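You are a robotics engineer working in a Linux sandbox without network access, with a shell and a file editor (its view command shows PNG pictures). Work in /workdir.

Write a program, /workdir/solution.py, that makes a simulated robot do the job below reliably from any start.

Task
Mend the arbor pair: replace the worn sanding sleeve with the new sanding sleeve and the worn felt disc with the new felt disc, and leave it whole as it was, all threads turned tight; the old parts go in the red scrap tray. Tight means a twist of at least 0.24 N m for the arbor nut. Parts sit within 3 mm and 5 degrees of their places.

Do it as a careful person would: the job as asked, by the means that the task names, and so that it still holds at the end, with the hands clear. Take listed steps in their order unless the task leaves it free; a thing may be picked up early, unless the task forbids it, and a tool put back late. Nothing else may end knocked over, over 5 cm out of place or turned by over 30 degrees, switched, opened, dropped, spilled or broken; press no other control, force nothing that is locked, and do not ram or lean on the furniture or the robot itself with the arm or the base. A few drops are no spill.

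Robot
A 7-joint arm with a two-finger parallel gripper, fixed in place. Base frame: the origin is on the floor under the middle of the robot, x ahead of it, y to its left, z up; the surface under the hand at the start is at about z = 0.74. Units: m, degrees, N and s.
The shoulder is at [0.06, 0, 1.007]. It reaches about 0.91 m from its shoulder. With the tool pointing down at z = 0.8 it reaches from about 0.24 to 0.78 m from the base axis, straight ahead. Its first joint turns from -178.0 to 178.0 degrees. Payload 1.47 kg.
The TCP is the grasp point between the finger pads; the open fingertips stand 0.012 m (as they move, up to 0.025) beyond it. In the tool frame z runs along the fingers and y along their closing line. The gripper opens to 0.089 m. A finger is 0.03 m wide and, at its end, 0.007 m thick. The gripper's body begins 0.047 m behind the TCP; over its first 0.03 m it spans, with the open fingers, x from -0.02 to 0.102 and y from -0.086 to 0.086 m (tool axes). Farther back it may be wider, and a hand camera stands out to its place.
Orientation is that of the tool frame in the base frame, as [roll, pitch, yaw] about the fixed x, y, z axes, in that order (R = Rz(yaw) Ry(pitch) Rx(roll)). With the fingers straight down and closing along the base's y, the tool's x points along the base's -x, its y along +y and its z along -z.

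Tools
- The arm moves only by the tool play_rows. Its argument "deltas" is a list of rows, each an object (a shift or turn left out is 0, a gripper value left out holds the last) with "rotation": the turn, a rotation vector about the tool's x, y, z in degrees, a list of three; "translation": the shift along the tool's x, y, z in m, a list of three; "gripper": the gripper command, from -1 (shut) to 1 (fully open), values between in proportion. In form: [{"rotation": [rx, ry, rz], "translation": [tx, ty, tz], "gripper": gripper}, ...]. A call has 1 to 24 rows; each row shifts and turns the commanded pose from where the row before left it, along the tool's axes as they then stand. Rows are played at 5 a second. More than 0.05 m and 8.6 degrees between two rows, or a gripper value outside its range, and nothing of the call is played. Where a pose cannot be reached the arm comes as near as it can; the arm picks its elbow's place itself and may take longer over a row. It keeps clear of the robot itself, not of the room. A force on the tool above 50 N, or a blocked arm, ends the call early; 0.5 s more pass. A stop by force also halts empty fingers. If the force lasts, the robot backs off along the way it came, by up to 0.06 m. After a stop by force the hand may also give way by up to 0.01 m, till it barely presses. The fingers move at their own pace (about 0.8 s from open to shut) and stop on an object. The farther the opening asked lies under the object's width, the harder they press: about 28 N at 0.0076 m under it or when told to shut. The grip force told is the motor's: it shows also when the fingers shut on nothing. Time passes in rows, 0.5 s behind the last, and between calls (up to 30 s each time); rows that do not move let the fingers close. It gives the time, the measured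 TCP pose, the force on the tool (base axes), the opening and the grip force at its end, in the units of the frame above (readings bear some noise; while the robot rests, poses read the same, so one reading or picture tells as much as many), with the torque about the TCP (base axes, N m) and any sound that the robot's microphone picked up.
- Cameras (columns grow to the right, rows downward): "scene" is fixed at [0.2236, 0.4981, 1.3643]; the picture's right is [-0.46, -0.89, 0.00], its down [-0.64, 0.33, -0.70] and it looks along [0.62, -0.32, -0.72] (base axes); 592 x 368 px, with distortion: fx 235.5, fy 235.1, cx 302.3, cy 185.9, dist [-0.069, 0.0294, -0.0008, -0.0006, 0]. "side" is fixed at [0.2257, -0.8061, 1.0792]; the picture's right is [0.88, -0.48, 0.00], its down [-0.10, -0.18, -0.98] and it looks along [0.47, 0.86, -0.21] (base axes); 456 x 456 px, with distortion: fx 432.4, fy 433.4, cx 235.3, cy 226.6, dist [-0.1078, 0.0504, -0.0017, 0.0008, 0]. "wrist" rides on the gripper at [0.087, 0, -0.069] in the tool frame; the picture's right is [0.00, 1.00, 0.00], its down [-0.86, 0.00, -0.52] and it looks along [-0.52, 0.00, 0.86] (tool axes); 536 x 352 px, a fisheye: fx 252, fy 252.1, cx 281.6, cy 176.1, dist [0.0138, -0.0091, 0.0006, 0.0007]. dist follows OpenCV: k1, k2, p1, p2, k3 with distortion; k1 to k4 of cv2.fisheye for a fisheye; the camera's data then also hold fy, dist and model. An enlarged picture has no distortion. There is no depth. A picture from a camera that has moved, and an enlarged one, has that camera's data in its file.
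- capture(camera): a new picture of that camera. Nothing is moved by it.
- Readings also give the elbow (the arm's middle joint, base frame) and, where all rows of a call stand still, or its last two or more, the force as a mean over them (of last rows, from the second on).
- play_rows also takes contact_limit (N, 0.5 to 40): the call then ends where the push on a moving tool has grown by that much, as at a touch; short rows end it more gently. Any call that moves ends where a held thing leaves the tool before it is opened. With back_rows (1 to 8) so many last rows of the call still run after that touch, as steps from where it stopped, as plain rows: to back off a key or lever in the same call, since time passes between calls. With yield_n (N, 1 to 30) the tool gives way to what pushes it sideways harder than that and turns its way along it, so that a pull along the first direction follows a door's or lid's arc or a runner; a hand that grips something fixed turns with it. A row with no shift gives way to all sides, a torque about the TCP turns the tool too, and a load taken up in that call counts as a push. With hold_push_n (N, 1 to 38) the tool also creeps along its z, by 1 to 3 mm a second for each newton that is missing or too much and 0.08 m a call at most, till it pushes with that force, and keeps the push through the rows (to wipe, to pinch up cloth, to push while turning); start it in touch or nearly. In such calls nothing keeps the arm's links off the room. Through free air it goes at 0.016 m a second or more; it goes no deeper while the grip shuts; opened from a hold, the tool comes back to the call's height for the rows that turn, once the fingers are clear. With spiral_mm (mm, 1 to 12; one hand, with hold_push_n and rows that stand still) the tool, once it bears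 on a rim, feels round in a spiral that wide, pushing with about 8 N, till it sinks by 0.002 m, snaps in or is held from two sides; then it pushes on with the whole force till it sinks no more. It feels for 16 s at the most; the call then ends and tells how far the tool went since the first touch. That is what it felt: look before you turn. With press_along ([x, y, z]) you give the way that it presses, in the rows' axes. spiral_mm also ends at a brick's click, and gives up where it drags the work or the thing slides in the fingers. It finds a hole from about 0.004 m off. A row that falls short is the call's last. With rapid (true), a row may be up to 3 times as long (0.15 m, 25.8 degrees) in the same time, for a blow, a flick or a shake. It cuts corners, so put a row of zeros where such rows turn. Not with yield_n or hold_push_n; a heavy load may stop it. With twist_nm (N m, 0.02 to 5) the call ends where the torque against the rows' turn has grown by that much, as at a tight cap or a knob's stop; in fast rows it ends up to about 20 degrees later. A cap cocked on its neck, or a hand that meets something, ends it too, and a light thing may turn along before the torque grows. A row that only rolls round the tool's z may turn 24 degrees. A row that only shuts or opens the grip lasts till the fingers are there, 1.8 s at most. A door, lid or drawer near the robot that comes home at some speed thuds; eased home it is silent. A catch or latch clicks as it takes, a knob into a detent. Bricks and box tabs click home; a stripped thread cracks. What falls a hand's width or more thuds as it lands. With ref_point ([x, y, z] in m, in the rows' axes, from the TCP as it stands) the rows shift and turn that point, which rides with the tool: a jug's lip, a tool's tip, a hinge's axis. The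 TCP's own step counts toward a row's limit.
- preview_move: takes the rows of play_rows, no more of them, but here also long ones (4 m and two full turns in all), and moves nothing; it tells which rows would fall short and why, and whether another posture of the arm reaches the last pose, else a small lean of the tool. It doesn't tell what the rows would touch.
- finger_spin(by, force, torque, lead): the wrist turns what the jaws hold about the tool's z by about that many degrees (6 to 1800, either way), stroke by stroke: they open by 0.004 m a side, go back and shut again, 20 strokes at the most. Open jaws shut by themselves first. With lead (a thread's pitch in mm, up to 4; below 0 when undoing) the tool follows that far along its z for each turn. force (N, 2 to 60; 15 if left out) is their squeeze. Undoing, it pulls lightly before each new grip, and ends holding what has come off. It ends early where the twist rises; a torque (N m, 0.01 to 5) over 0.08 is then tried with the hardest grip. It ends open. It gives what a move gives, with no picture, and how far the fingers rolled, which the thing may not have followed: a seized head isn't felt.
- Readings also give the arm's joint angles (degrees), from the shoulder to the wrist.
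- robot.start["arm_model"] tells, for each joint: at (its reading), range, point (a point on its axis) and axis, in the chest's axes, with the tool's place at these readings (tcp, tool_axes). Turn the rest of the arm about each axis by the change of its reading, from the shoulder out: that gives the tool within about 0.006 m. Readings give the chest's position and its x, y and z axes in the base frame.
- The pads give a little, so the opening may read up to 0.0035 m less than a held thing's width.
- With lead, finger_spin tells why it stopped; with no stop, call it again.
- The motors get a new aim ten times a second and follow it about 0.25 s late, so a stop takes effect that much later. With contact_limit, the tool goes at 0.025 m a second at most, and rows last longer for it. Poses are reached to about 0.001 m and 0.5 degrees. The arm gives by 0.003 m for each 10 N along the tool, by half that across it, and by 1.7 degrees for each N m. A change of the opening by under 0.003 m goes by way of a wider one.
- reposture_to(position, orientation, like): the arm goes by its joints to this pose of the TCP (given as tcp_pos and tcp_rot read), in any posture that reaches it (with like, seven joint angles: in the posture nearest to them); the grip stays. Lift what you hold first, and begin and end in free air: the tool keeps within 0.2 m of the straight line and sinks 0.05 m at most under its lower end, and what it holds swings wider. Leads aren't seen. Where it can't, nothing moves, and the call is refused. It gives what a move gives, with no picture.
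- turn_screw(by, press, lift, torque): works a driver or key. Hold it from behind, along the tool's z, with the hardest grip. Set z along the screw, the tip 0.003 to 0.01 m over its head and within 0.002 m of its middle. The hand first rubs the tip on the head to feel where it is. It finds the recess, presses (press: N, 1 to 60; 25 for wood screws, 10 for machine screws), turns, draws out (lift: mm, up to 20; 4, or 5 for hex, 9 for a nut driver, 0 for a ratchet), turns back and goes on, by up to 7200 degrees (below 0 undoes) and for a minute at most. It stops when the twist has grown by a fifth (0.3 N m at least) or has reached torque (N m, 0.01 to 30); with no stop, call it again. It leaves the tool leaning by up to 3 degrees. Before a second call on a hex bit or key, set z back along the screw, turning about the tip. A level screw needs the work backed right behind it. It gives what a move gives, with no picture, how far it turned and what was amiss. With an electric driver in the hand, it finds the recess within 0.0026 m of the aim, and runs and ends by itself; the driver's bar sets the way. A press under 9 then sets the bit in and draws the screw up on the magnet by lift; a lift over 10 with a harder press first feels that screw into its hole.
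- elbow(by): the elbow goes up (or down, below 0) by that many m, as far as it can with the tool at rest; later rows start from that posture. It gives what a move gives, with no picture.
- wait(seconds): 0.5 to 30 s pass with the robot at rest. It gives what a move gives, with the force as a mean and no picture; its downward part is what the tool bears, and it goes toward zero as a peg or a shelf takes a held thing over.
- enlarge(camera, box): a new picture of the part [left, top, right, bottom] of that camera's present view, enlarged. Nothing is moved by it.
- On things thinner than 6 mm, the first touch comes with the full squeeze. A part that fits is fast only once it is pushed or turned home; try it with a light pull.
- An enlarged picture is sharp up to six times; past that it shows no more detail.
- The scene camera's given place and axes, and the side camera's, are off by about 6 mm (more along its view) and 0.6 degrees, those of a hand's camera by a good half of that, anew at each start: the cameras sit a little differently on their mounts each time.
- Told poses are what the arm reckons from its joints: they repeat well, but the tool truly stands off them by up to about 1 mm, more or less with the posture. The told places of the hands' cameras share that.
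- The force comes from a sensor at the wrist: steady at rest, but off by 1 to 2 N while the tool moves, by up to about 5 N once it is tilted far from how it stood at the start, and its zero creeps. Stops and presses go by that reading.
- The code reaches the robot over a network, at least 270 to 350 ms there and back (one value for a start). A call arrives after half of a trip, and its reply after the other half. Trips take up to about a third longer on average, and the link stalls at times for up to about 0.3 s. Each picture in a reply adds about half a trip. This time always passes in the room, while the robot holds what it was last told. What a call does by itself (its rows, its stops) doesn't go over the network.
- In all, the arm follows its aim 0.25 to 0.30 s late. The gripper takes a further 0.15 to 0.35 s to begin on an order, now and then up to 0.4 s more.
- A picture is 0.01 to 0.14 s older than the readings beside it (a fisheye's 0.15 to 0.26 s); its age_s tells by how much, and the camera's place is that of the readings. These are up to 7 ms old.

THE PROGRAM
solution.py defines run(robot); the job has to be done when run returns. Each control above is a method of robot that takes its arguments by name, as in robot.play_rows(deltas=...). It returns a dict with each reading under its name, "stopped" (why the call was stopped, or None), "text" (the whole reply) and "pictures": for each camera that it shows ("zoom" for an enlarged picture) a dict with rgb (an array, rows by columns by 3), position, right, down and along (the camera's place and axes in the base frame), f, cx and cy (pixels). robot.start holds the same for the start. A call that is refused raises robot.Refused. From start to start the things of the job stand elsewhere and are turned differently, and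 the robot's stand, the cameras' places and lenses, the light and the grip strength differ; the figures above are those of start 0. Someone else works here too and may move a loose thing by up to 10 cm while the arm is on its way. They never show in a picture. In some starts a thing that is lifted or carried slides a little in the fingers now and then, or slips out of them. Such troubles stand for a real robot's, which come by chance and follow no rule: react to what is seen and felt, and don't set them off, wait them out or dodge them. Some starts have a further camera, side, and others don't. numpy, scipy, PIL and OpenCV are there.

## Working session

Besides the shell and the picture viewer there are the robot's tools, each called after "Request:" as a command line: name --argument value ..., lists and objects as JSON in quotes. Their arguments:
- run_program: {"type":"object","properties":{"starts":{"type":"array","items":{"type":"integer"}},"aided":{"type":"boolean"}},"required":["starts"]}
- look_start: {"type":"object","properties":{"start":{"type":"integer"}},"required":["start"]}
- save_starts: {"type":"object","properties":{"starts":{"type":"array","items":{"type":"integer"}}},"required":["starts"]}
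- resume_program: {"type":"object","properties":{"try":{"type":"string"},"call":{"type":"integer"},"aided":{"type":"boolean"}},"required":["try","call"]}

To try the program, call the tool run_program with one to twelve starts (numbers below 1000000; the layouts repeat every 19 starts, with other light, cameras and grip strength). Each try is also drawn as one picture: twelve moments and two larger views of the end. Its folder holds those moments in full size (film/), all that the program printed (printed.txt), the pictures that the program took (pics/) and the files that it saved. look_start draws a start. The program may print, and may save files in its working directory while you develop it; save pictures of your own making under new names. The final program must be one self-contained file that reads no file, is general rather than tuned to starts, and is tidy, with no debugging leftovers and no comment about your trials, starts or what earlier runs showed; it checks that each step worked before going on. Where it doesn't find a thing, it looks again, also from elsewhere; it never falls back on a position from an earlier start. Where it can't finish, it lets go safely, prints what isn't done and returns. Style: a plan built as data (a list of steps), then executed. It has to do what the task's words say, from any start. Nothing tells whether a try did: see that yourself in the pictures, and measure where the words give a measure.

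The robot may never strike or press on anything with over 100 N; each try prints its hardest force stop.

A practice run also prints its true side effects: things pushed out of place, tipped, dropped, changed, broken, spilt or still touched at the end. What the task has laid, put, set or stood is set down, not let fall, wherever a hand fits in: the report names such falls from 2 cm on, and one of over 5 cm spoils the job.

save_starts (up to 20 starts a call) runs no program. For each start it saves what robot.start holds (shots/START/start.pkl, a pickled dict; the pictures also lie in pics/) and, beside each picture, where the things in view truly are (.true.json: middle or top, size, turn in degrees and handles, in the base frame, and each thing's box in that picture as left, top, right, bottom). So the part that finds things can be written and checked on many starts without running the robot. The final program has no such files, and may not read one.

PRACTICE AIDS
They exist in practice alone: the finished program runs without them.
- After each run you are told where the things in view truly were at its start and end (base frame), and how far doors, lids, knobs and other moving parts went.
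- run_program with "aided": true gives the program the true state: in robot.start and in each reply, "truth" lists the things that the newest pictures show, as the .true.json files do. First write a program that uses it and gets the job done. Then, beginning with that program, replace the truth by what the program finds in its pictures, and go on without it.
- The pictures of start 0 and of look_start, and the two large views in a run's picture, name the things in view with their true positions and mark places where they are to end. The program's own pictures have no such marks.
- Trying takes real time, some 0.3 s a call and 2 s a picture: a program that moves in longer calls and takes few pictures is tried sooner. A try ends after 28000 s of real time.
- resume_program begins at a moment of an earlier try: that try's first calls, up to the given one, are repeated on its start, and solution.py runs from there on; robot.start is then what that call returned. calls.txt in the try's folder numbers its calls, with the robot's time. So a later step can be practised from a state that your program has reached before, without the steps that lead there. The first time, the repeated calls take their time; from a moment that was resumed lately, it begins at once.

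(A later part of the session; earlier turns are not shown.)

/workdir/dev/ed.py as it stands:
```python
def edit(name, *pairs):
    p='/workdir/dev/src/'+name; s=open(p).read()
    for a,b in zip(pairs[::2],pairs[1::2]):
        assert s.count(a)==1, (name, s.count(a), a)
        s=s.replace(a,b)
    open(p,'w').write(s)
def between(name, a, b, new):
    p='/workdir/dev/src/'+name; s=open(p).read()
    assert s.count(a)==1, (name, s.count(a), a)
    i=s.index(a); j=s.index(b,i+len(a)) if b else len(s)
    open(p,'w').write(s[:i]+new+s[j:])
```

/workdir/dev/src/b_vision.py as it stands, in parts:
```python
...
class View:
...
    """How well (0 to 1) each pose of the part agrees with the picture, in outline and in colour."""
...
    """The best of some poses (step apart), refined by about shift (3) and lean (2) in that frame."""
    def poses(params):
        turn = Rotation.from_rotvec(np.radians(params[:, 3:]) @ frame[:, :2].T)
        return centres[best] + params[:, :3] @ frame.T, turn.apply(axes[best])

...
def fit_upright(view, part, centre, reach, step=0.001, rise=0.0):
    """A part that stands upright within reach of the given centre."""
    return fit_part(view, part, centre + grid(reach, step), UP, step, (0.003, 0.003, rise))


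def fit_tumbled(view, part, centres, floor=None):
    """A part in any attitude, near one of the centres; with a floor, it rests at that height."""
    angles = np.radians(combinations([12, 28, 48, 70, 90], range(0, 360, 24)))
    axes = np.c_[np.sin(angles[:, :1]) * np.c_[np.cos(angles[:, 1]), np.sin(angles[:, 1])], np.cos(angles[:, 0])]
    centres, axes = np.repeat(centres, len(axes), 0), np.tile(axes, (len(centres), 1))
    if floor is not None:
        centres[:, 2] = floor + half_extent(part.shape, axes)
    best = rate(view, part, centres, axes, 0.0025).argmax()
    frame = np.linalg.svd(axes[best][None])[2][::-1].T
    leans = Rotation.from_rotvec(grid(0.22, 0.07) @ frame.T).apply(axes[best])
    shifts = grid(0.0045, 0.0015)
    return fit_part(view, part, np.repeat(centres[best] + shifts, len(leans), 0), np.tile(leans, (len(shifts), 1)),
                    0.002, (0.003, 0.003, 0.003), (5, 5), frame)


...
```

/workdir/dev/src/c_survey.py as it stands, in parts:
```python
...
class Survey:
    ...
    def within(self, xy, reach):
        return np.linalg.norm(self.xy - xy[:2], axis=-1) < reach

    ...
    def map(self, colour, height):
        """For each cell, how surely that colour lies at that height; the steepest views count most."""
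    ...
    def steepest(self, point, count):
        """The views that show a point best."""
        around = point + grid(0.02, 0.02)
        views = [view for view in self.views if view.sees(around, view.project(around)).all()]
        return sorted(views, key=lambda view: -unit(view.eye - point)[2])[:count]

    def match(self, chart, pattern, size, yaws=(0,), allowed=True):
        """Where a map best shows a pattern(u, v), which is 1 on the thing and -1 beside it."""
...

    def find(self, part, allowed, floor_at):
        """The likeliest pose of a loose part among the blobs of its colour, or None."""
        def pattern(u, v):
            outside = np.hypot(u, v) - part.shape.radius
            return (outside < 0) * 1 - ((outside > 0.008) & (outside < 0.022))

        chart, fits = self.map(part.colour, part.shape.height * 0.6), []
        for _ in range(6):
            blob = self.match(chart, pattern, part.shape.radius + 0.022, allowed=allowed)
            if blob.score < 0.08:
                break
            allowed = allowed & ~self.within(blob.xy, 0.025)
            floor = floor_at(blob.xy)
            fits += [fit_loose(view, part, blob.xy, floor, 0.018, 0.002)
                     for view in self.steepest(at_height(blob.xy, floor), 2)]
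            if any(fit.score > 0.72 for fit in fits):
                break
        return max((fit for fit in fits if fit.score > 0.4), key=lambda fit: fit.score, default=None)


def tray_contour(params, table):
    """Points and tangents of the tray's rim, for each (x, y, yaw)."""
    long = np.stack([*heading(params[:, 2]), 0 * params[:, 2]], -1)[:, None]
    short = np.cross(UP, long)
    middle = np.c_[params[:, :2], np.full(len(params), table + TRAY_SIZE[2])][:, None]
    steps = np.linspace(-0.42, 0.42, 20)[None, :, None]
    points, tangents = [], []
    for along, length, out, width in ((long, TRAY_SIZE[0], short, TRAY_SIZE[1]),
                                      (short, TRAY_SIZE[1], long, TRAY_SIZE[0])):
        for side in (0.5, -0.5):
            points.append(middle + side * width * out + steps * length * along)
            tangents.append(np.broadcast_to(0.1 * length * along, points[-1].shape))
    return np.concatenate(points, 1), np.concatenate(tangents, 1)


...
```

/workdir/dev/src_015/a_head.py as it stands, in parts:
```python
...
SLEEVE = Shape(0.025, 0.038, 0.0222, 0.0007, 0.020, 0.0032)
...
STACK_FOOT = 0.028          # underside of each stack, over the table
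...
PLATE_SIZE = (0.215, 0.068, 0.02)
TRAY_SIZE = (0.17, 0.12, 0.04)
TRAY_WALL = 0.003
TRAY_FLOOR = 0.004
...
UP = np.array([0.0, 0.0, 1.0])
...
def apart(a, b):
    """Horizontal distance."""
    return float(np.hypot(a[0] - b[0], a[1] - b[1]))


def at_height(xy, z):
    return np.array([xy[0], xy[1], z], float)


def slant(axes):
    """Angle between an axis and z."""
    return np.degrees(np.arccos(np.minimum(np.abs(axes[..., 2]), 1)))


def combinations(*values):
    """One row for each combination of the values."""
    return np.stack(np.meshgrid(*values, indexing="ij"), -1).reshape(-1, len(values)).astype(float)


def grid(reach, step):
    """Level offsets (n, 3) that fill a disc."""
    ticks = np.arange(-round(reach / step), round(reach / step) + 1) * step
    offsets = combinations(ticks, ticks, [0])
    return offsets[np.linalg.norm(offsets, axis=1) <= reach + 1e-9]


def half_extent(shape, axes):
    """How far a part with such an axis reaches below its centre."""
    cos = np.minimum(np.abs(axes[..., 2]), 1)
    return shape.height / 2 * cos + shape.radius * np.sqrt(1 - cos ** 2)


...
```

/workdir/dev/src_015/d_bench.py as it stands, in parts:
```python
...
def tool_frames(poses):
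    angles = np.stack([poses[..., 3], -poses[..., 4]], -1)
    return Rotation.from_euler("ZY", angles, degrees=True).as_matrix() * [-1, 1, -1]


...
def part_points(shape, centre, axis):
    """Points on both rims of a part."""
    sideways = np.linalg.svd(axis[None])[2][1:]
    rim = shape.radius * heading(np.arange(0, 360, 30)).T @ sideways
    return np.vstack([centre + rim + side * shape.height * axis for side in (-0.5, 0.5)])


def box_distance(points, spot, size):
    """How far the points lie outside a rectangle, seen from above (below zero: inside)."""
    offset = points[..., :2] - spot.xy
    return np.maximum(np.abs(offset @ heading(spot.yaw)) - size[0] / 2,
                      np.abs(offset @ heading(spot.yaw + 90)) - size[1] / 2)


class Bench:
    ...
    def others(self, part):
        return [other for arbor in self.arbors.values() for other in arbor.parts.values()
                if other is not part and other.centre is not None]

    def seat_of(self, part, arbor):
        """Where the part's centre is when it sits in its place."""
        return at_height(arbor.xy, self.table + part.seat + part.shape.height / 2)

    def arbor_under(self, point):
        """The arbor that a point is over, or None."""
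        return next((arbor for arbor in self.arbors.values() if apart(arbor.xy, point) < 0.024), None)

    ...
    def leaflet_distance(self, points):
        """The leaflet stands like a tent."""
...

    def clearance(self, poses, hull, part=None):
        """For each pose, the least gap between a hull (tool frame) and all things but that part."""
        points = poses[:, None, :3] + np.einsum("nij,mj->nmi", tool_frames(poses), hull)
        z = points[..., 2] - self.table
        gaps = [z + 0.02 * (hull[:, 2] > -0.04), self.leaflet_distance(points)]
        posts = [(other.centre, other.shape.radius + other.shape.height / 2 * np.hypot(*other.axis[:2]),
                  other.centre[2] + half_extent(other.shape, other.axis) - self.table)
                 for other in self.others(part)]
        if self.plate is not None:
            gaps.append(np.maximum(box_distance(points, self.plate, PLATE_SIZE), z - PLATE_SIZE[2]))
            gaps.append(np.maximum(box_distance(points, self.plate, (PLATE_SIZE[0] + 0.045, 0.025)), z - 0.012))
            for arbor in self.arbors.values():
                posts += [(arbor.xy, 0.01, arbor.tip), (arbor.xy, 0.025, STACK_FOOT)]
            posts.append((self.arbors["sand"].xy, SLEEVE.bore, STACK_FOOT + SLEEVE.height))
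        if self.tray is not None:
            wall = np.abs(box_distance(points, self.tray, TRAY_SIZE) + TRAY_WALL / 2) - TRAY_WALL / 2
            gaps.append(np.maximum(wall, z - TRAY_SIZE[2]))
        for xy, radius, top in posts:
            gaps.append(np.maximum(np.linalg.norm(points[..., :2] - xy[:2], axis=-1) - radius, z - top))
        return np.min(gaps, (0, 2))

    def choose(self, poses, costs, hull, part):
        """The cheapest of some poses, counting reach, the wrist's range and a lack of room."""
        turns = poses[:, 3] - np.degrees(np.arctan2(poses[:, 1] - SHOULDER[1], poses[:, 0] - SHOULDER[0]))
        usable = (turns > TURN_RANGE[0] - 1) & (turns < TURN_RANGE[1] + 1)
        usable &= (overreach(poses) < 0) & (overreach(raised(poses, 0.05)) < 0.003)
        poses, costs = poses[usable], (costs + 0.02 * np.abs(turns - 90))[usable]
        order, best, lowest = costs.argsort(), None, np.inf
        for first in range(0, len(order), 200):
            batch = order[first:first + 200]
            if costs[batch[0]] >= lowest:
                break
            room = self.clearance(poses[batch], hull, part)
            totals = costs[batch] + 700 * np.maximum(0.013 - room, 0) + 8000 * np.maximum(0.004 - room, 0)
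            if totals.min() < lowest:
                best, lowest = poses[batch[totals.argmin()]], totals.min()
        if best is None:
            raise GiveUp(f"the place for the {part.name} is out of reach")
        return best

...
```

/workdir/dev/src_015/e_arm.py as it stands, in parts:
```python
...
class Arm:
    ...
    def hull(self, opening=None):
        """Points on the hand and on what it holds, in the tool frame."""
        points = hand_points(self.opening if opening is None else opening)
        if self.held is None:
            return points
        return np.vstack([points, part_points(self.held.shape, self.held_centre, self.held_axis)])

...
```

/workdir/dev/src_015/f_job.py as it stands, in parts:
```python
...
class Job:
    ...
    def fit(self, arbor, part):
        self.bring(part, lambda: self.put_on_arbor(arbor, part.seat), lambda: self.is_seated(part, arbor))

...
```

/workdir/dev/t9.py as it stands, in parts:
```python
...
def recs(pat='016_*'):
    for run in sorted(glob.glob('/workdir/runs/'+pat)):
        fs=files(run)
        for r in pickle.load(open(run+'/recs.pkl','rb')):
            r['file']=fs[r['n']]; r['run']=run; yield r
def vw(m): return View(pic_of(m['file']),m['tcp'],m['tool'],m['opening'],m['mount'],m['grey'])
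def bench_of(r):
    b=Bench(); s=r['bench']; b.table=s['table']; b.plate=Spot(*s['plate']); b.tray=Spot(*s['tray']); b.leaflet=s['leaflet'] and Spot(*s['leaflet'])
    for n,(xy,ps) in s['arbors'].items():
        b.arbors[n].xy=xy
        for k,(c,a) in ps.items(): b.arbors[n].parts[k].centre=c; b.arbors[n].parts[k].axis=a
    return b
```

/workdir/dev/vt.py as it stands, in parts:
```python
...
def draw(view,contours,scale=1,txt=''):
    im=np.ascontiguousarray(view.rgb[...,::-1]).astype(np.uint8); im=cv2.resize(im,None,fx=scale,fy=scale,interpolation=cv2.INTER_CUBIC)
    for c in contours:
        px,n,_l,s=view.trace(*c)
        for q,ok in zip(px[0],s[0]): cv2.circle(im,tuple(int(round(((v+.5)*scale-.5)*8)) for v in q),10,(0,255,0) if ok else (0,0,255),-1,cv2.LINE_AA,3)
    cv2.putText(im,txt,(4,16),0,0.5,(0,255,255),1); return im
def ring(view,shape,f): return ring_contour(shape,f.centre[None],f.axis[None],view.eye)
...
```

```bash
cd /workdir; cat > /tmp/e4.py <<'E'
exec(open('/workdir/dev/ed.py').read())
between('b_vision.py', 'def fit_tumbled', None, '''def attitudes():
    """Axes (n, 3) from upright to lying, all round."""
    lean, way = np.radians(np.vstack([combinations([lean], np.arange(0, span, step)) for lean, span, step in (
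        (0, 1, 1), (14, 360, 45), (28, 360, 30), (46, 360, 20), (68, 360, 18), (90, 180, 15))])).T
    return np.c_[np.sin(lean) * np.cos(way), np.sin(lean) * np.sin(way), np.cos(lean)]


def fit_tumbled(view, part, centres, axes):
    """A part in any attitude, from the likeliest of some widely spaced poses."""
    scores, fits = rate(view, part, centres, axes, 0.0025), []
    for _ in range(3):
        best = scores.argmax()
        frame = np.linalg.svd(axes[best][None])[2][::-1].T
        leans = Rotation.from_rotvec(grid(0.16, 0.075) @ frame.T).apply(axes[best])
        shifts = centres[best] + grid(0.0045, 0.0015)
        fits.append(fit_part(view, part, np.repeat(shifts, len(leans), 0), np.tile(leans, (len(shifts), 1)),
                             0.0015, (0.002, 0.002, 0.002), (5, 5), frame))
        scores[(np.abs(axes @ axes[best]) > 0.96) & (np.linalg.norm(centres - centres[best], axis=1) < 0.007)] = 0
    return max(fits, key=lambda fit: fit.score)


''')
between('c_survey.py', '    def find(', 'def tray_contour', '''    def blobs(self, part, allowed):
        """The places that show most of a part's colour, the likeliest first."""
        def pattern(u, v):
            outside = np.hypot(u, v) - part.shape.radius
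            return (outside < 0) * 1 - ((outside > 0.008) & (outside < 0.022))

        height = part.shape.height * 0.6
        chart = self.map(part.colour, height)
        for _ in range(6):
            blob = self.match(chart, pattern, part.shape.radius + 0.022, allowed=allowed)
            if blob.score < 0.08:
                return
            allowed = allowed & ~self.within(blob.xy, 0.025)
            yield at_height(blob.xy, self.table + part.shape.height / 2)

    def find(self, part, allowed):
        """The centre of a part that stands upright on the table, or None."""
        fits = [fit_upright(view, part, blob, 0.018, 0.002)
                for blob in self.blobs(part, allowed) for view in self.steepest(blob, 2)]
        best = max(fits, key=lambda fit: fit.score, default=None)
        return best.centre if best and best.score > 0.45 else None


''')
edit('c_survey.py', '''        height = part.shape.height * 0.6
        chart = self.map(part.colour, height)
''', '''        chart = self.map(part.colour, part.shape.height * 0.6)
''')
between('d_bench.py', '    def clearance(', '    def choose(', '''    def solids(self, points, part):
        """For all things but that part and the leaflet: how far the points lie beside it, and its height."""
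        posts = [(other.centre, other.shape.radius + other.shape.height / 2 * np.hypot(*other.axis[:2]),
                  other.centre[2] + half_extent(other.shape, other.axis) - self.table)
                 for other in self.others(part)]
        if self.plate is not None:
            yield box_distance(points, self.plate, PLATE_SIZE), PLATE_SIZE[2]
            yield box_distance(points, self.plate, LUGS_SIZE), LUGS_SIZE[2]
            yield np.abs(box_distance(points, self.tray, TRAY_SIZE) + TRAY_WALL / 2) - TRAY_WALL / 2, TRAY_SIZE[2]
            for arbor in self.arbors.values():
                posts += [(arbor.xy, 0.009, arbor.tip), (arbor.xy, 0.025, STACK_FOOT)]
            posts.append((self.arbors["sand"].xy, SLEEVE.bore, STACK_FOOT + SLEEVE.height))
        for xy, radius, top in posts:
            yield np.linalg.norm(points[..., :2] - xy[:2], axis=-1) - radius, top

    def clearance(self, poses, hull, part=None):
        """For each pose, the least gap between a hull (tool frame) and all things but that part."""
        points = poses[:, None, :3] + np.einsum("nij,mj->nmi", tool_frames(poses), hull)
        z = points[..., 2] - self.table
        gaps = [z + 0.02 * (hull[:, 2] > -0.04), self.leaflet_distance(points)]
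        return np.min(gaps + [np.maximum(beside, z - top) for beside, top in self.solids(points, part)], (0, 2))

    def resting(self, part, places, axes):
        """Centres and axes of a part that is lowered at each place, in each attitude, until it rests."""
        inner = part.shape._replace(radius=min(part.shape.bore + 0.006, part.shape.radius))
        skin = np.array([np.vstack([part_points(shape, 0, axis) for shape in (part.shape, inner)]) for axis in axes])
        points = places[:, None, None] + skin
        ground = TRAY_FLOOR * (box_distance(points, self.tray, TRAY_SIZE) < 0)
        for beside, top in self.solids(points, part):
            ground = np.maximum(ground, top * (beside < -0.003))
        centres = np.repeat(places, len(axes), 0)
        centres[:, 2] = self.table + (ground - skin[..., 2]).max(-1).ravel()
        return centres, np.tile(axes, (len(places), 1))

    def identify(self, view, part, near, reach):
        """How a part lies near a point, by a picture: as it should if that suits, else in any way it can."""
        arbor = self.arbor_under(near)
        if arbor is not None and part in arbor.parts.values():
            proper = fit_upright(view, part, self.seat_of(part, arbor), 0.002, rise=0.0007)
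        else:
            proper = fit_part(view, part, *self.resting(part, near + grid(reach, 0.001), UP[None]), 0.001,
                              (0.003, 0.003, 0))
        if proper.score > 0.68:
            return proper
        centres, axes = self.resting(part, near + grid(reach, 0.004), attitudes())
        fits = [fit_tumbled(view, part, centres, axes)]
        if arbor is not None:
            lowest = self.resting(part, at_height(arbor.xy, 0)[None], UP[None])[0][0, 2]
            places = np.vstack([at_height(arbor.xy, z) + grid(0.004, 0.002)
                                for z in np.arange(lowest, self.table + arbor.tip + 0.02, 0.003)])
            leans = attitudes()[:21]
            fits.append(fit_tumbled(view, part, np.repeat(places, len(leans), 0), np.tile(leans, (len(places), 1))))
        odd = max(fits, key=lambda fit: fit.score)
        return odd if odd.score > proper.score + 0.07 else proper

''')
edit('a_head.py', 'TRAY_SIZE = ', 'LUGS_SIZE = (0.26, 0.025, 0.01)\nTRAY_SIZE = ')
E
python3 /tmp/e4.py
cat > dev/t11.py <<'E'
exec(open('/workdir/dev/t9.py').read())
rng=np.random.default_rng(0); ims=[]; pos=[]; neg=[]; t0=time.time(); nims=[]
half=int(sys.argv[1])
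for i,r in enumerate(recs()):
    if r['kind']!='zoom' or (i//2)%2!=half: continue
    t=r['truth']; b=bench_of(r); part=b.arbors[r['key'][0]].parts[r['key'][1]]; v=vw(r); tc=np.array(t['centre'])
    if tc[2]<0.7: continue
    now=[x for x in r['things'] if x['name']==t['name'] and 'centre' in x]
    if now: t=min(now,key=lambda x:np.linalg.norm(x['centre']-tc)); 
    if np.linalg.norm(t['centre']-tc)>0.01: continue
    near=tc+np.r_[rng.uniform(-.008,.008,2),0]
    f=b.identify(v,part,near,0.02); tilt=min(t['tilt'],180-t['tilt'])
    e=np.linalg.norm(f.centre-t['centre'])*1000; pos.append(f.score)
    if e>5 or f.score<0.62 or abs(slant(f.axis)-tilt)>8:
        print(r['run'][-2:],t['name'],'tilt',tilt,'->',round(float(slant(f.axis))),'err',(f.centre-t['centre'])*1000,round(f.score,2))
        ims.append(draw(v,[ring(v,part.shape,f)],1,f"{t['name']} {f.score:.2f}"))
    # negatives: another part, which is far from here
    allp=[p for a in b.arbors.values() for p in a.parts.values() if p.name!=part.name and all(apart(x['centre'],tc)>0.07 for x in r['things'] if x['name']==p.name and 'centre' in x)]
    part.centre=None
    for p in rng.choice(allp,2,replace=False):
        f=b.identify(v,p,near,0.02); neg.append(f.score)
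        if f.score>0.5: print('   NEG',r['run'][-2:],p.name,'on',t['name'],round(f.score,2),round(float(slant(f.axis)))); nims.append(draw(v,[ring(v,p.shape,f)],1,f"NEG {p.name} {f.score:.2f}"))
print('pos',np.percentile(pos,[0,10,50]),len(pos),'neg',np.percentile(neg,[50,90,100]),len(neg),time.time()-t0)
pickle.dump((ims,nims),open(f'/tmp/ims{half}.pkl','wb'))
E
OMP_NUM_THREADS=1 python3 dev/t11.py 0 > /tmp/o0 & OMP_NUM_THREADS=1 python3 dev/t11.py 1 > /tmp/o1; wait; cat /tmp/o0 /tmp/o1
```

```text
39 worn sanding sleeve tilt 8 -> 0 err [ 3.81 -2.01  7.1 ] 0.71
39 flange tilt 14 -> 0 err [ 2.26 -0.11  2.  ] 0.78
   NEG 39 new felt disc on waxed felt disc 0.75 15
39 worn felt disc tilt 0 -> 0 err [2.16 0.1  6.1 ] 0.75
   NEG 42 worn sanding sleeve on new sanding sleeve 0.55 84
   NEG 42 worn felt disc on new felt disc 0.74 0
42 arbor nut tilt 0 -> 0 err [-1.57 -0.04  1.3 ] 0.53
   NEG 42 new felt disc on waxed felt disc 0.53 40
   NEG 44 worn sanding sleeve on flange 0.55 85
   NEG 44 flange on new felt disc 0.58 74
44 worn felt disc tilt 18 -> 17 err [2.11 0.66 6.24] 0.81
47 arbor nut tilt 90 -> 82 err [ 4.75 -0.02 12.05] 0.67
   NEG 49 worn felt disc on new felt disc 0.68 0
49 arbor nut tilt 0 -> 0 err [-0.52 -0.5   1.1 ] 0.51
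49 waxed felt disc tilt 0 -> 42 err [ 0.22 -1.1  13.48] 0.56
   NEG 49 flange on waxed felt disc 0.6 33
49 worn felt disc tilt 21 -> 11 err [ 2.86 -3.19  9.2 ] 0.68
52 arbor nut tilt 0 -> 0 err [-0.25  1.77  0.4 ] 0.59
52 worn sanding sleeve tilt 0 -> 0 err [ 12.74 -13.56 -17.1 ] 0.47
52 new sanding sleeve tilt 0 -> 0 err [-12.04 -13.83  -0.1 ] 0.01
52 new felt disc tilt 0 -> 0 err [-10.9   -0.33  -0.1 ] 0.03
39 new sanding sleeve tilt 90 -> 0 err [-14.95  -7.96  -5.9 ] 0.0
39 arbor nut tilt 0 -> 0 err [-1.97  0.06  0.6 ] 0.51
39 flange tilt 14 -> 0 err [-0.93 -1.76  2.  ] 0.78
39 worn felt disc tilt 0 -> 0 err [-2.05 -3.23  6.1 ] 0.69
   NEG 42 worn sanding sleeve on new sanding sleeve 0.57 87
   NEG 42 worn felt disc on new felt disc 0.75 0
   NEG 49 worn felt disc on new felt disc 0.76 0
49 waxed felt disc tilt 0 -> 8 err [-8.16 -4.71 22.39] 0.68
52 arbor nut tilt 0 -> 0 err [-0.03  0.28  0.4 ] 0.58
52 worn sanding sleeve tilt 0 -> 23 err [-21.04 -22.96 -40.1 ] 0.77
52 new sanding sleeve tilt 0 -> 0 err [ -7.5 -16.4  -0.1] 0.04
52 new felt disc tilt 0 -> 0 err [-11.65  -4.31  -0.1 ] 0.0Traceback (most recent call last):
  File "/workdir/dev/t11.py", line 12, in <module>
    f=b.identify(v,part,near,0.02); tilt=min(t['tilt'],180-t['tilt'])
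  File "<string>", line 145, in identify
    return _nx.concatenate(arrs, 0, dtype=dtype, casting=casting)
           ~~~~~~~~~~~~~~~^^^^^^^^^^^^^^^^^^^^^^^^^^^^^^^^^^^^^^^
ValueError: need at least one array to concatenate
Traceback (most recent call last):
  File "/workdir/dev/t11.py", line 12, in <module>
    f=b.identify(v,part,near,0.02); tilt=min(t['tilt'],180-t['tilt'])
  File "<string>", line 145, in identify
ValueError: need at least one array to concatenate
```

```bash
cd /workdir; ls dev dev/src; wc -l dev/src/*.py; cat dev/src/a_head.py
```

```text
dev:
all_scene0.png
all_scene1.png
all_wrist0.png
all_wrist1.png
build.sh
collect.py
core.py
drop.py
ed.py
hook.py
lg.sh
lib0.py
m.png
mont.py
solution_012.py
src
src_015
t1.py
t10.py
t11.py
t2.py
t3.py
t4.py
t5.py
t6.py
t7.py
t8.py
t9.py
vt.py

dev/src:
a_head.py
b_vision.py
c_survey.py
d_bench.py
e_arm.py
f_job.py
  146 dev/src/a_head.py
  218 dev/src/b_vision.py
  141 dev/src/c_survey.py
  193 dev/src/d_bench.py
  142 dev/src/e_arm.py
  598 dev/src/f_job.py
 1438 total
"""Mend the arbor pair: swap the worn sanding sleeve and the worn felt disc for the new ones.

The hand camera surveys the bench and measures both arbors.  A plan (a list of steps) then strips
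each arbor down to its worn part, lays that in the scrap tray and rebuilds the stack.  Every part
is looked at before it is gripped, in the hand, and after it is put down.
Units are metres, degrees and newtons, in the robot's base frame unless said otherwise.
"""
from collections import namedtuple

import cv2
import numpy as np
from scipy.spatial.transform import Rotation

# ---------------------------------------------------------------------------------- the job

# hold: how far over the part's underside the fingertips grip it; squeeze: how far under its width
# they are told to go (a hard grip makes a sleeve too oval for its drum); waist: its narrower foot.
Shape = namedtuple("Shape", "radius height bore bevel hold squeeze waist", defaults=(0,))
NUT = Shape(0.017, 0.015, 0.0052, 0.0003, 0.003, 0.034, 0.003)
SPACER = Shape(0.015, 0.012, 0.0058, 0.0007, 0.0015, 0.03)
FLANGE = Shape(0.025, 0.008, 0.0058, 0.0007, 0.0015, 0.05)
SLEEVE = Shape(0.025, 0.038, 0.0222, 0.0007, 0.020, 0.0032)
DISC = Shape(0.029, 0.016, 0.0058, 0.0010, 0.006, 0.008)

# Each stack from the bottom up, as (name, shape, colour); the lowest part is the worn one.
STACKS = {
    "sand": [("worn sanding sleeve", SLEEVE, "dull"), ("flange", FLANGE, "pale"),
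             ("brass spacer", SPACER, "yellow"), ("arbor nut", NUT, "black")],
    "buff": [("worn felt disc", DISC, "black"), ("brass spacer", SPACER, "yellow"),
             ("waxed felt disc", DISC, "yellow"), ("flange", FLANGE, "pale"),
             ("arbor nut", NUT, "black")],
}
SPARES = {"sand": ("new sanding sleeve", SLEEVE, "red"), "buff": ("new felt disc", DISC, "pale")}

STACK_FOOT = 0.028          # underside of each stack, over the table
SHAFT_PROUD = 0.0016        # the shaft's tip stands this far out of a tight nut
ARBOR_SPACING = 0.14
THREAD_PITCH = 0.0015
TWIST_NEEDED = 0.24
PLATE_SIZE = (0.215, 0.068, 0.02)
LUGS_SIZE = (0.26, 0.025, 0.01)
TRAY_SIZE = (0.17, 0.12, 0.04)
TRAY_WALL = 0.003
TRAY_FLOOR = 0.004
LEAFLET_SIZE = (0.42, 0.193, 0.265)

# ---------------------------------------------------------------------------------- the robot

TABLE_GUESS = 0.74
SHOULDER = np.array([0.06, 0.0, 1.007])
MAX_OPENING = 0.0887
CAMERA_AT = np.array([0.087, 0.0, -0.069])
UP = np.array([0.0, 0.0, 1.0])
# The hand's turn is the way its camera looks, counted from the direction away from the shoulder.
TURN_RANGE = (20, 300)
STROKE = (50, 290)          # the turns between which the hand works a nut
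GOOD_FIT = 0.55             # the least score at which a part counts as seen in a close picture


class Lost(Exception):
    """Handling a part went amiss; it has to be looked at and taken anew."""


class Slipped(Lost):
    """The held part has left the fingers."""


class GiveUp(Exception):
    """The job cannot be carried on."""


class Part:
    """A ring-shaped part, with its pose as last seen and its seat on its arbor."""

    def __init__(self, name, shape, colour, seat):
        self.name, self.shape, self.colour, self.seat = name, shape, colour, seat
        self.centre, self.axis = None, UP


class Arbor:
    """A shaft with its parts; seats and tip are heights over the table."""

    def __init__(self, name):
        self.xy, self.parts, seat = None, {}, STACK_FOOT
        for part_name, shape, colour in STACKS[name]:
            self.parts[part_name] = self.nut = Part(part_name, shape, colour, seat)
            seat += shape.height
        self.worn = self.parts[STACKS[name][0][0]]
        self.spare = self.parts[SPARES[name][0]] = Part(*SPARES[name], STACK_FOOT)
        self.tip = seat + SHAFT_PROUD


def unit(v):
    return v / np.maximum(np.linalg.norm(v, axis=-1, keepdims=True), 1e-12)


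def heading(degrees):
    return np.array([np.cos(np.radians(degrees)), np.sin(np.radians(degrees))])


def bearing(v):
    return float(np.degrees(np.arctan2(v[1], v[0])))


def azimuth(point):
    return bearing(np.asarray(point)[:2] - SHOULDER[:2])


def apart(a, b):
    """Horizontal distance."""
    return float(np.hypot(a[0] - b[0], a[1] - b[1]))


def at_height(xy, z):
    return np.array([xy[0], xy[1], z], float)


def slant(axes):
    """Angle between an axis and z."""
    return np.degrees(np.arccos(np.minimum(np.abs(axes[..., 2]), 1)))


def combinations(*values):
    """One row for each combination of the values."""
    return np.stack(np.meshgrid(*values, indexing="ij"), -1).reshape(-1, len(values)).astype(float)


def grid(reach, step):
    """Level offsets (n, 3) that fill a disc."""
    ticks = np.arange(-round(reach / step), round(reach / step) + 1) * step
    offsets = combinations(ticks, ticks, [0])
    return offsets[np.linalg.norm(offsets, axis=1) <= reach + 1e-9]


def half_extent(shape, axes):
    """How far a part with such an axis reaches below its centre."""
    cos = np.minimum(np.abs(axes[..., 2]), 1)
    return shape.height / 2 * cos + shape.radius * np.sqrt(1 - cos ** 2)


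def tip_length(opening):
    """How far the fingertips stand beyond the TCP at this opening."""
    return float(np.interp(opening, [0, 0.029, 0.036, 0.05, 0.058, 0.0666, MAX_OPENING],
                           [0.0245, 0.0251, 0.0246, 0.0231, 0.0216, 0.0195, 0.0123]))
```

```bash
cd /workdir; cat dev/src/b_vision.py
```

```text
# ---------------------------------------------------------------------------------- pictures

class View:
    """A picture of the hand camera, with the hand's pose and the mount's measured error."""

    def __init__(self, picture, tcp, tool, opening, mount, grey):
        self.picture, self.rgb = picture, picture["rgb"].astype(np.float32)
        self.tcp, self.tool, self.opening, self.grey = tcp, tool, opening, grey
        self.focal = np.array([picture["f"], picture.get("fy", picture["f"])])
        self.centre = np.array([picture["cx"], picture["cy"]])
        self.fisheye = picture["dist"][:4] if picture.get("model") == "fisheye" else None
        self.tensors = {}
        self.remount(mount)

    def remount(self, mount):
        """Correct the camera's told place by a shift and a turn (radians) in the tool frame."""
        told = np.array([self.picture[key] for key in ("right", "down", "along")], float).T
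        self.axes = Rotation.from_rotvec(self.tool @ mount[3:]).as_matrix() @ told
        self.eye = np.array(self.picture["position"], float) + self.tool @ mount[:3]

    def project(self, points):
        q = (points - self.eye) @ self.axes
        if self.fisheye is None:
            scale = 1 / np.maximum(q[..., 2], 1e-3)
        else:
            off = np.maximum(np.hypot(q[..., 0], q[..., 1]), 1e-9)
            angle = np.arctan2(off, q[..., 2])
            scale = angle * np.polyval([*self.fisheye[::-1], 1], angle ** 2) / off
        return q[..., :2] * scale[..., None] * self.focal + self.centre

    def pixel_size(self, point):
        """What one pixel spans at that point."""
        ray = point - self.eye
        depth = ray @ self.axes[:, 2] if self.fisheye is None else np.linalg.norm(ray)
        return max(depth, 0.03) / self.focal[0]

    def sees(self, points, pixels):
        """Which points lie in the picture and are not hidden by the hand."""
        size = np.array(self.rgb.shape[1::-1])
        seen = np.all((pixels > 2) & (pixels < size - 3), -1)
        if self.fisheye is not None:
            seen &= np.linalg.norm(pixels - self.centre, axis=-1) < 1.04 * self.focal[0]
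        eye = (self.eye - self.tcp) @ self.tool
        ray = (points - self.eye) @ self.tool
        for x in (0.016, 0.0, -0.016):
            share = (x - eye[0]) / np.minimum(ray[..., 0], -1e-6)
            y, z = eye[1] + share * ray[..., 1], eye[2] + share * ray[..., 2]
            outward = np.abs(y) - self.opening / 2
            depth = tip_length(self.opening) + 0.002 - z
            finger = (depth > 0) & (outward > -0.001) & (outward < 0.013 + 0.5 * depth)
            seen &= ~((share < 1) & (finger | (z < -0.036)))
        return seen

    @staticmethod
    def sample(image, pixels):
        flat = pixels.reshape(-1, 2).astype(np.float32)
        padded = np.vstack([flat, np.zeros((-len(flat) % 1024, 2), np.float32)]).reshape(-1, 1024, 2)
        values = cv2.remap(image, padded, None, cv2.INTER_LINEAR, borderMode=cv2.BORDER_REPLICATE)
        return values.reshape(-1, 3)[:len(flat)].reshape(*pixels.shape[:-1], 3)

    def tints(self, points):
        """The colours at these points divided by the table's grey, and which points are in sight."""
        pixels = self.project(points)
        return self.sample(self.rgb, pixels) / self.grey, self.sees(points, pixels)

    def edge_strength(self, pixels, normals, blur):
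        """How much the colour steps across (and not along) a line through each pixel."""
        if blur not in self.tensors:
            smooth = cv2.GaussianBlur(np.log(self.rgb + 25), (0, 0), blur)
            gx, gy = (2.5 * blur * g for g in np.gradient(smooth, axis=(1, 0)))
            self.tensors[blur] = np.dstack([g.sum(2) for g in (gx * gx, gx * gy, gy * gy)]).astype(np.float32)
        xx, xy, yy = np.moveaxis(self.sample(self.tensors[blur], pixels), -1, 0)
        nx, ny = normals[..., 0], normals[..., 1]
        across = np.maximum(xx * nx * nx + 2 * xy * nx * ny + yy * ny * ny, 0)
        along = np.maximum(xx + yy - across, 0)
        return np.maximum(np.sqrt(across) - 1.5 * np.sqrt(along), 0)

    def trace(self, points, tangents):
        """A contour in the picture: its pixels, their normals, the length each stands for, which are in sight."""
        pixels = self.project(points)
        along = self.project(points + 0.01 * tangents) - pixels
        return pixels, unit(along)[..., ::-1] * [1, -1], np.linalg.norm(along, axis=-1), self.sees(points, pixels)


def has_colour(tint, colour):
    """Which of the tints are of the named colour."""
    r, g, b = tint[..., 0], tint[..., 1], tint[..., 2]
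    high, low = tint.max(-1), tint.min(-1)
    plain = high < 1.3 * low + 0.05
    if colour == "green":
        return (g > 1.15 * r) & (g > 1.05 * b) & (g > 0.3)
    if colour == "red":
        return (r > 1.45 * g) & (r > 1.45 * b) & (g < 1.35 * b + 0.05) & (r > 0.25)
    if colour == "yellow":
        return (r > 1.5 * b) & (g > 1.3 * b) & (r > 0.6) & (r > g)
    limits = {"white": (1.3, 9), "pale": (0.7, 9), "dull": (0.4, 1.7), "table": (0.66, 1.24),
              "black": (0, 0.88)}[colour]
    if colour == "table":
        plain = high < 1.17 * low
    return plain & (low > limits[0]) & (high < limits[1])


def ring_contour(shape, centres, axes, eye):
    """Points (n, m, 3) on the edges that a ring-shaped part shows to the eye, and their weighted tangents."""
    sight = eye - centres
    axes = axes * np.where((sight * axes).sum(-1, keepdims=True) < 0, -1, 1)
    sideways = sight - (sight * axes).sum(-1, keepdims=True) * axes
    facing = np.clip((unit(sight - shape.height / 2 * axes) * axes).sum(-1, keepdims=True) / 0.3 - 0.3, 0.01, 1)
    near = unit(sideways + 1e-9 * np.array([1.0, 0.7, 0.0]))[:, None]
    across, axes = np.cross(axes[:, None], near), axes[:, None]
    limb = np.arccos(np.clip(shape.radius / np.linalg.norm(sideways, axis=-1, keepdims=True).clip(1e-6), 0, 0.99))
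    rim, top = shape.radius - 0.4 * shape.bevel, shape.height / 2 - 0.4 * shape.bevel
    full = np.linspace(0, 2 * np.pi, 48, endpoint=False)[None]
    flank = np.linspace(-0.7, 0.7, 6)[None] * (top - shape.waist / 2) + shape.waist / 2
    side = 1.5 * shape.height / shape.radius * np.sin(limb)
    edges = [(rim, full, top, np.where(np.cos(full) > 0, facing, 1)),
             (shape.bore, full[:, ::2], shape.height / 2, facing),
             (rim, limb * np.linspace(-0.95, 0.95, 20), shape.waist - top, 0.7 * limb),
             (shape.radius, limb, flank, side), (shape.radius, -limb, flank, side)]
    points, tangents = [], []
    for radius, angle, height, weight in edges:
        cos, sin = np.cos(angle)[..., None], np.sin(angle)[..., None]
        points.append(centres[:, None] + radius * (cos * near + sin * across) + np.asarray(height)[..., None] * axes)
        along = axes if height is flank else cos * across - sin * near
        tangents.append(np.broadcast_to(0.01 * weight[..., None] * along, points[-1].shape))
    return np.concatenate(points, 1), np.concatenate(tangents, 1)


def contour_score(view, contour, tolerance):
    """For each pose of a contour, the share of it (0 to 1) that runs along edges in the picture."""
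    pixels, normals, lengths, seen = view.trace(*contour)
    blur = max(0.7, round(tolerance / view.pixel_size(contour[0].reshape(-1, 3).mean(0)), 1))
    strength = view.edge_strength(pixels, normals, blur)
    found = seen * lengths * strength / (strength + 0.08)
    return found.sum(1) / np.maximum((seen * lengths).sum(1), 0.75 * lengths.sum(1))


def refine(view, contour_of, start, spread, reach=0.002):
    """Pull a contour's parameters onto the picture's edges; spread is how far each may be off."""
    start, spread = np.array(start, float), np.array(spread, float)
    change = np.zeros(len(start))
    trials = np.vstack([np.zeros(len(start)), 0.01 * np.eye(len(start))])
    for window in reach * np.array([1, 1, 0.6, 0.6, 0.4, 0.4, 0.3]):
        points, tangents = contour_of(start + spread * (change + trials))
        pixels, normals, lengths, seen = view.trace(points, tangents)
        size = view.pixel_size(points[0].mean(0))
        offsets = np.linspace(-1, 1, 41) * max(2 * window / size, 2.5)
        probes = pixels[0][:, None] + offsets[:, None] * normals[0][:, None]
        strength = view.edge_strength(probes, normals[0][:, None], max(0.8, round(0.0002 / size, 1)))
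        peak = np.zeros_like(strength)
        peak[:, 1:-1] = (strength[:, 1:-1] >= strength[:, :-2]) & (strength[:, 1:-1] > strength[:, 2:])
        merit = peak * strength / (strength + 0.25) * np.exp(-2 * (offsets / offsets[-1]) ** 2)
        miss = offsets[merit.argmax(1)]
        noise = max(0.0004 / size, 0.6)
        weight = seen[0] * lengths[0] / lengths[0].mean() * merit.max(1) / noise ** 2 / (1 + (2 * miss / offsets[-1]) ** 2)
        slopes = ((pixels[1:] - pixels[0]) * normals[0]).sum(-1).T / 0.01
        normal = slopes.T @ (slopes * weight[:, None]) + np.eye(len(start))
        change += np.linalg.solve(normal, slopes.T @ (weight * miss) - change)
    return start + spread * change


Fit = namedtuple("Fit", "centre axis score")


def rate(view, part, centres, axes, tolerance):
    """How well (0 to 1) each pose of the part agrees with the picture, in outline and in colour."""
    shape, scores = part.shape, []
    for i in range(0, len(centres), 1500):
        middle, along = centres[i:i + 1500], axes[i:i + 1500]
        points, tangents = ring_contour(shape, middle, along, view.eye)
        face = (points[:, 0:48:4] + points[:, 48:72:2]) / 2
        flank = (points[:, [46, 47, 0, 1, 2]] + points[:, [79, 80, 81, 83, 84]]) / 2
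        tints, seen = view.tints(np.concatenate([face, flank], 1))
        share = (has_colour(tints, part.colour) & seen).sum(1) / np.maximum(seen.sum(1), 1) if part.colour else 1
        scores.append(contour_score(view, (points, tangents), tolerance) * np.minimum(0.3 + 2 * share, 1))
    return np.concatenate(scores)


def fit_part(view, part, centres, axes, step, shift, lean=(0, 0), frame=np.eye(3)):
    """The best of some poses (step apart), refined by about shift (3) and lean (2) in that frame."""
    def poses(params):
        turn = Rotation.from_rotvec(np.radians(params[:, 3:]) @ frame[:, :2].T)
        return centres[best] + params[:, :3] @ frame.T, turn.apply(axes[best])

    axes = np.broadcast_to(axes, centres.shape).copy()
    best = rate(view, part, centres, axes, 0.6 * step).argmax()
    params = refine(view, lambda p: ring_contour(part.shape, *poses(p), view.eye), np.zeros(5),
                    [*shift, *lean], max(step, 0.0012))
    centre, axis = poses(params[None])
    return Fit(centre[0], axis[0], float(rate(view, part, centre, axis, 0.0004)[0]))


def fit_upright(view, part, centre, reach, step=0.001, rise=0.0):
    """A part that stands upright within reach of the given centre."""
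    return fit_part(view, part, centre + grid(reach, step), UP, step, (0.003, 0.003, rise))


def attitudes():
    """Axes (n, 3) from upright to lying, all round."""
    lean, way = np.radians(np.vstack([combinations([lean], np.arange(0, span, step)) for lean, span, step in (
        (0, 1, 1), (14, 360, 45), (28, 360, 30), (46, 360, 20), (68, 360, 18), (90, 180, 15))])).T
    return np.c_[np.sin(lean) * np.cos(way), np.sin(lean) * np.sin(way), np.cos(lean)]


def fit_tumbled(view, part, centres, axes):
    """A part in any attitude, from the likeliest of some widely spaced poses."""
    scores, fits = rate(view, part, centres, axes, 0.0025), []
    for _ in range(3):
        best = scores.argmax()
        frame = np.linalg.svd(axes[best][None])[2][::-1].T
        leans = Rotation.from_rotvec(grid(0.16, 0.075) @ frame.T).apply(axes[best])
        shifts = centres[best] + grid(0.0045, 0.0015)
        fits.append(fit_part(view, part, np.repeat(shifts, len(leans), 0), np.tile(leans, (len(shifts), 1)),
                             0.0015, (0.002, 0.002, 0.002), (5, 5), frame))
        scores[(np.abs(axes @ axes[best]) > 0.96) & (np.linalg.norm(centres - centres[best], axis=1) < 0.007)] = 0
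    return max(fits, key=lambda fit: fit.score)
```

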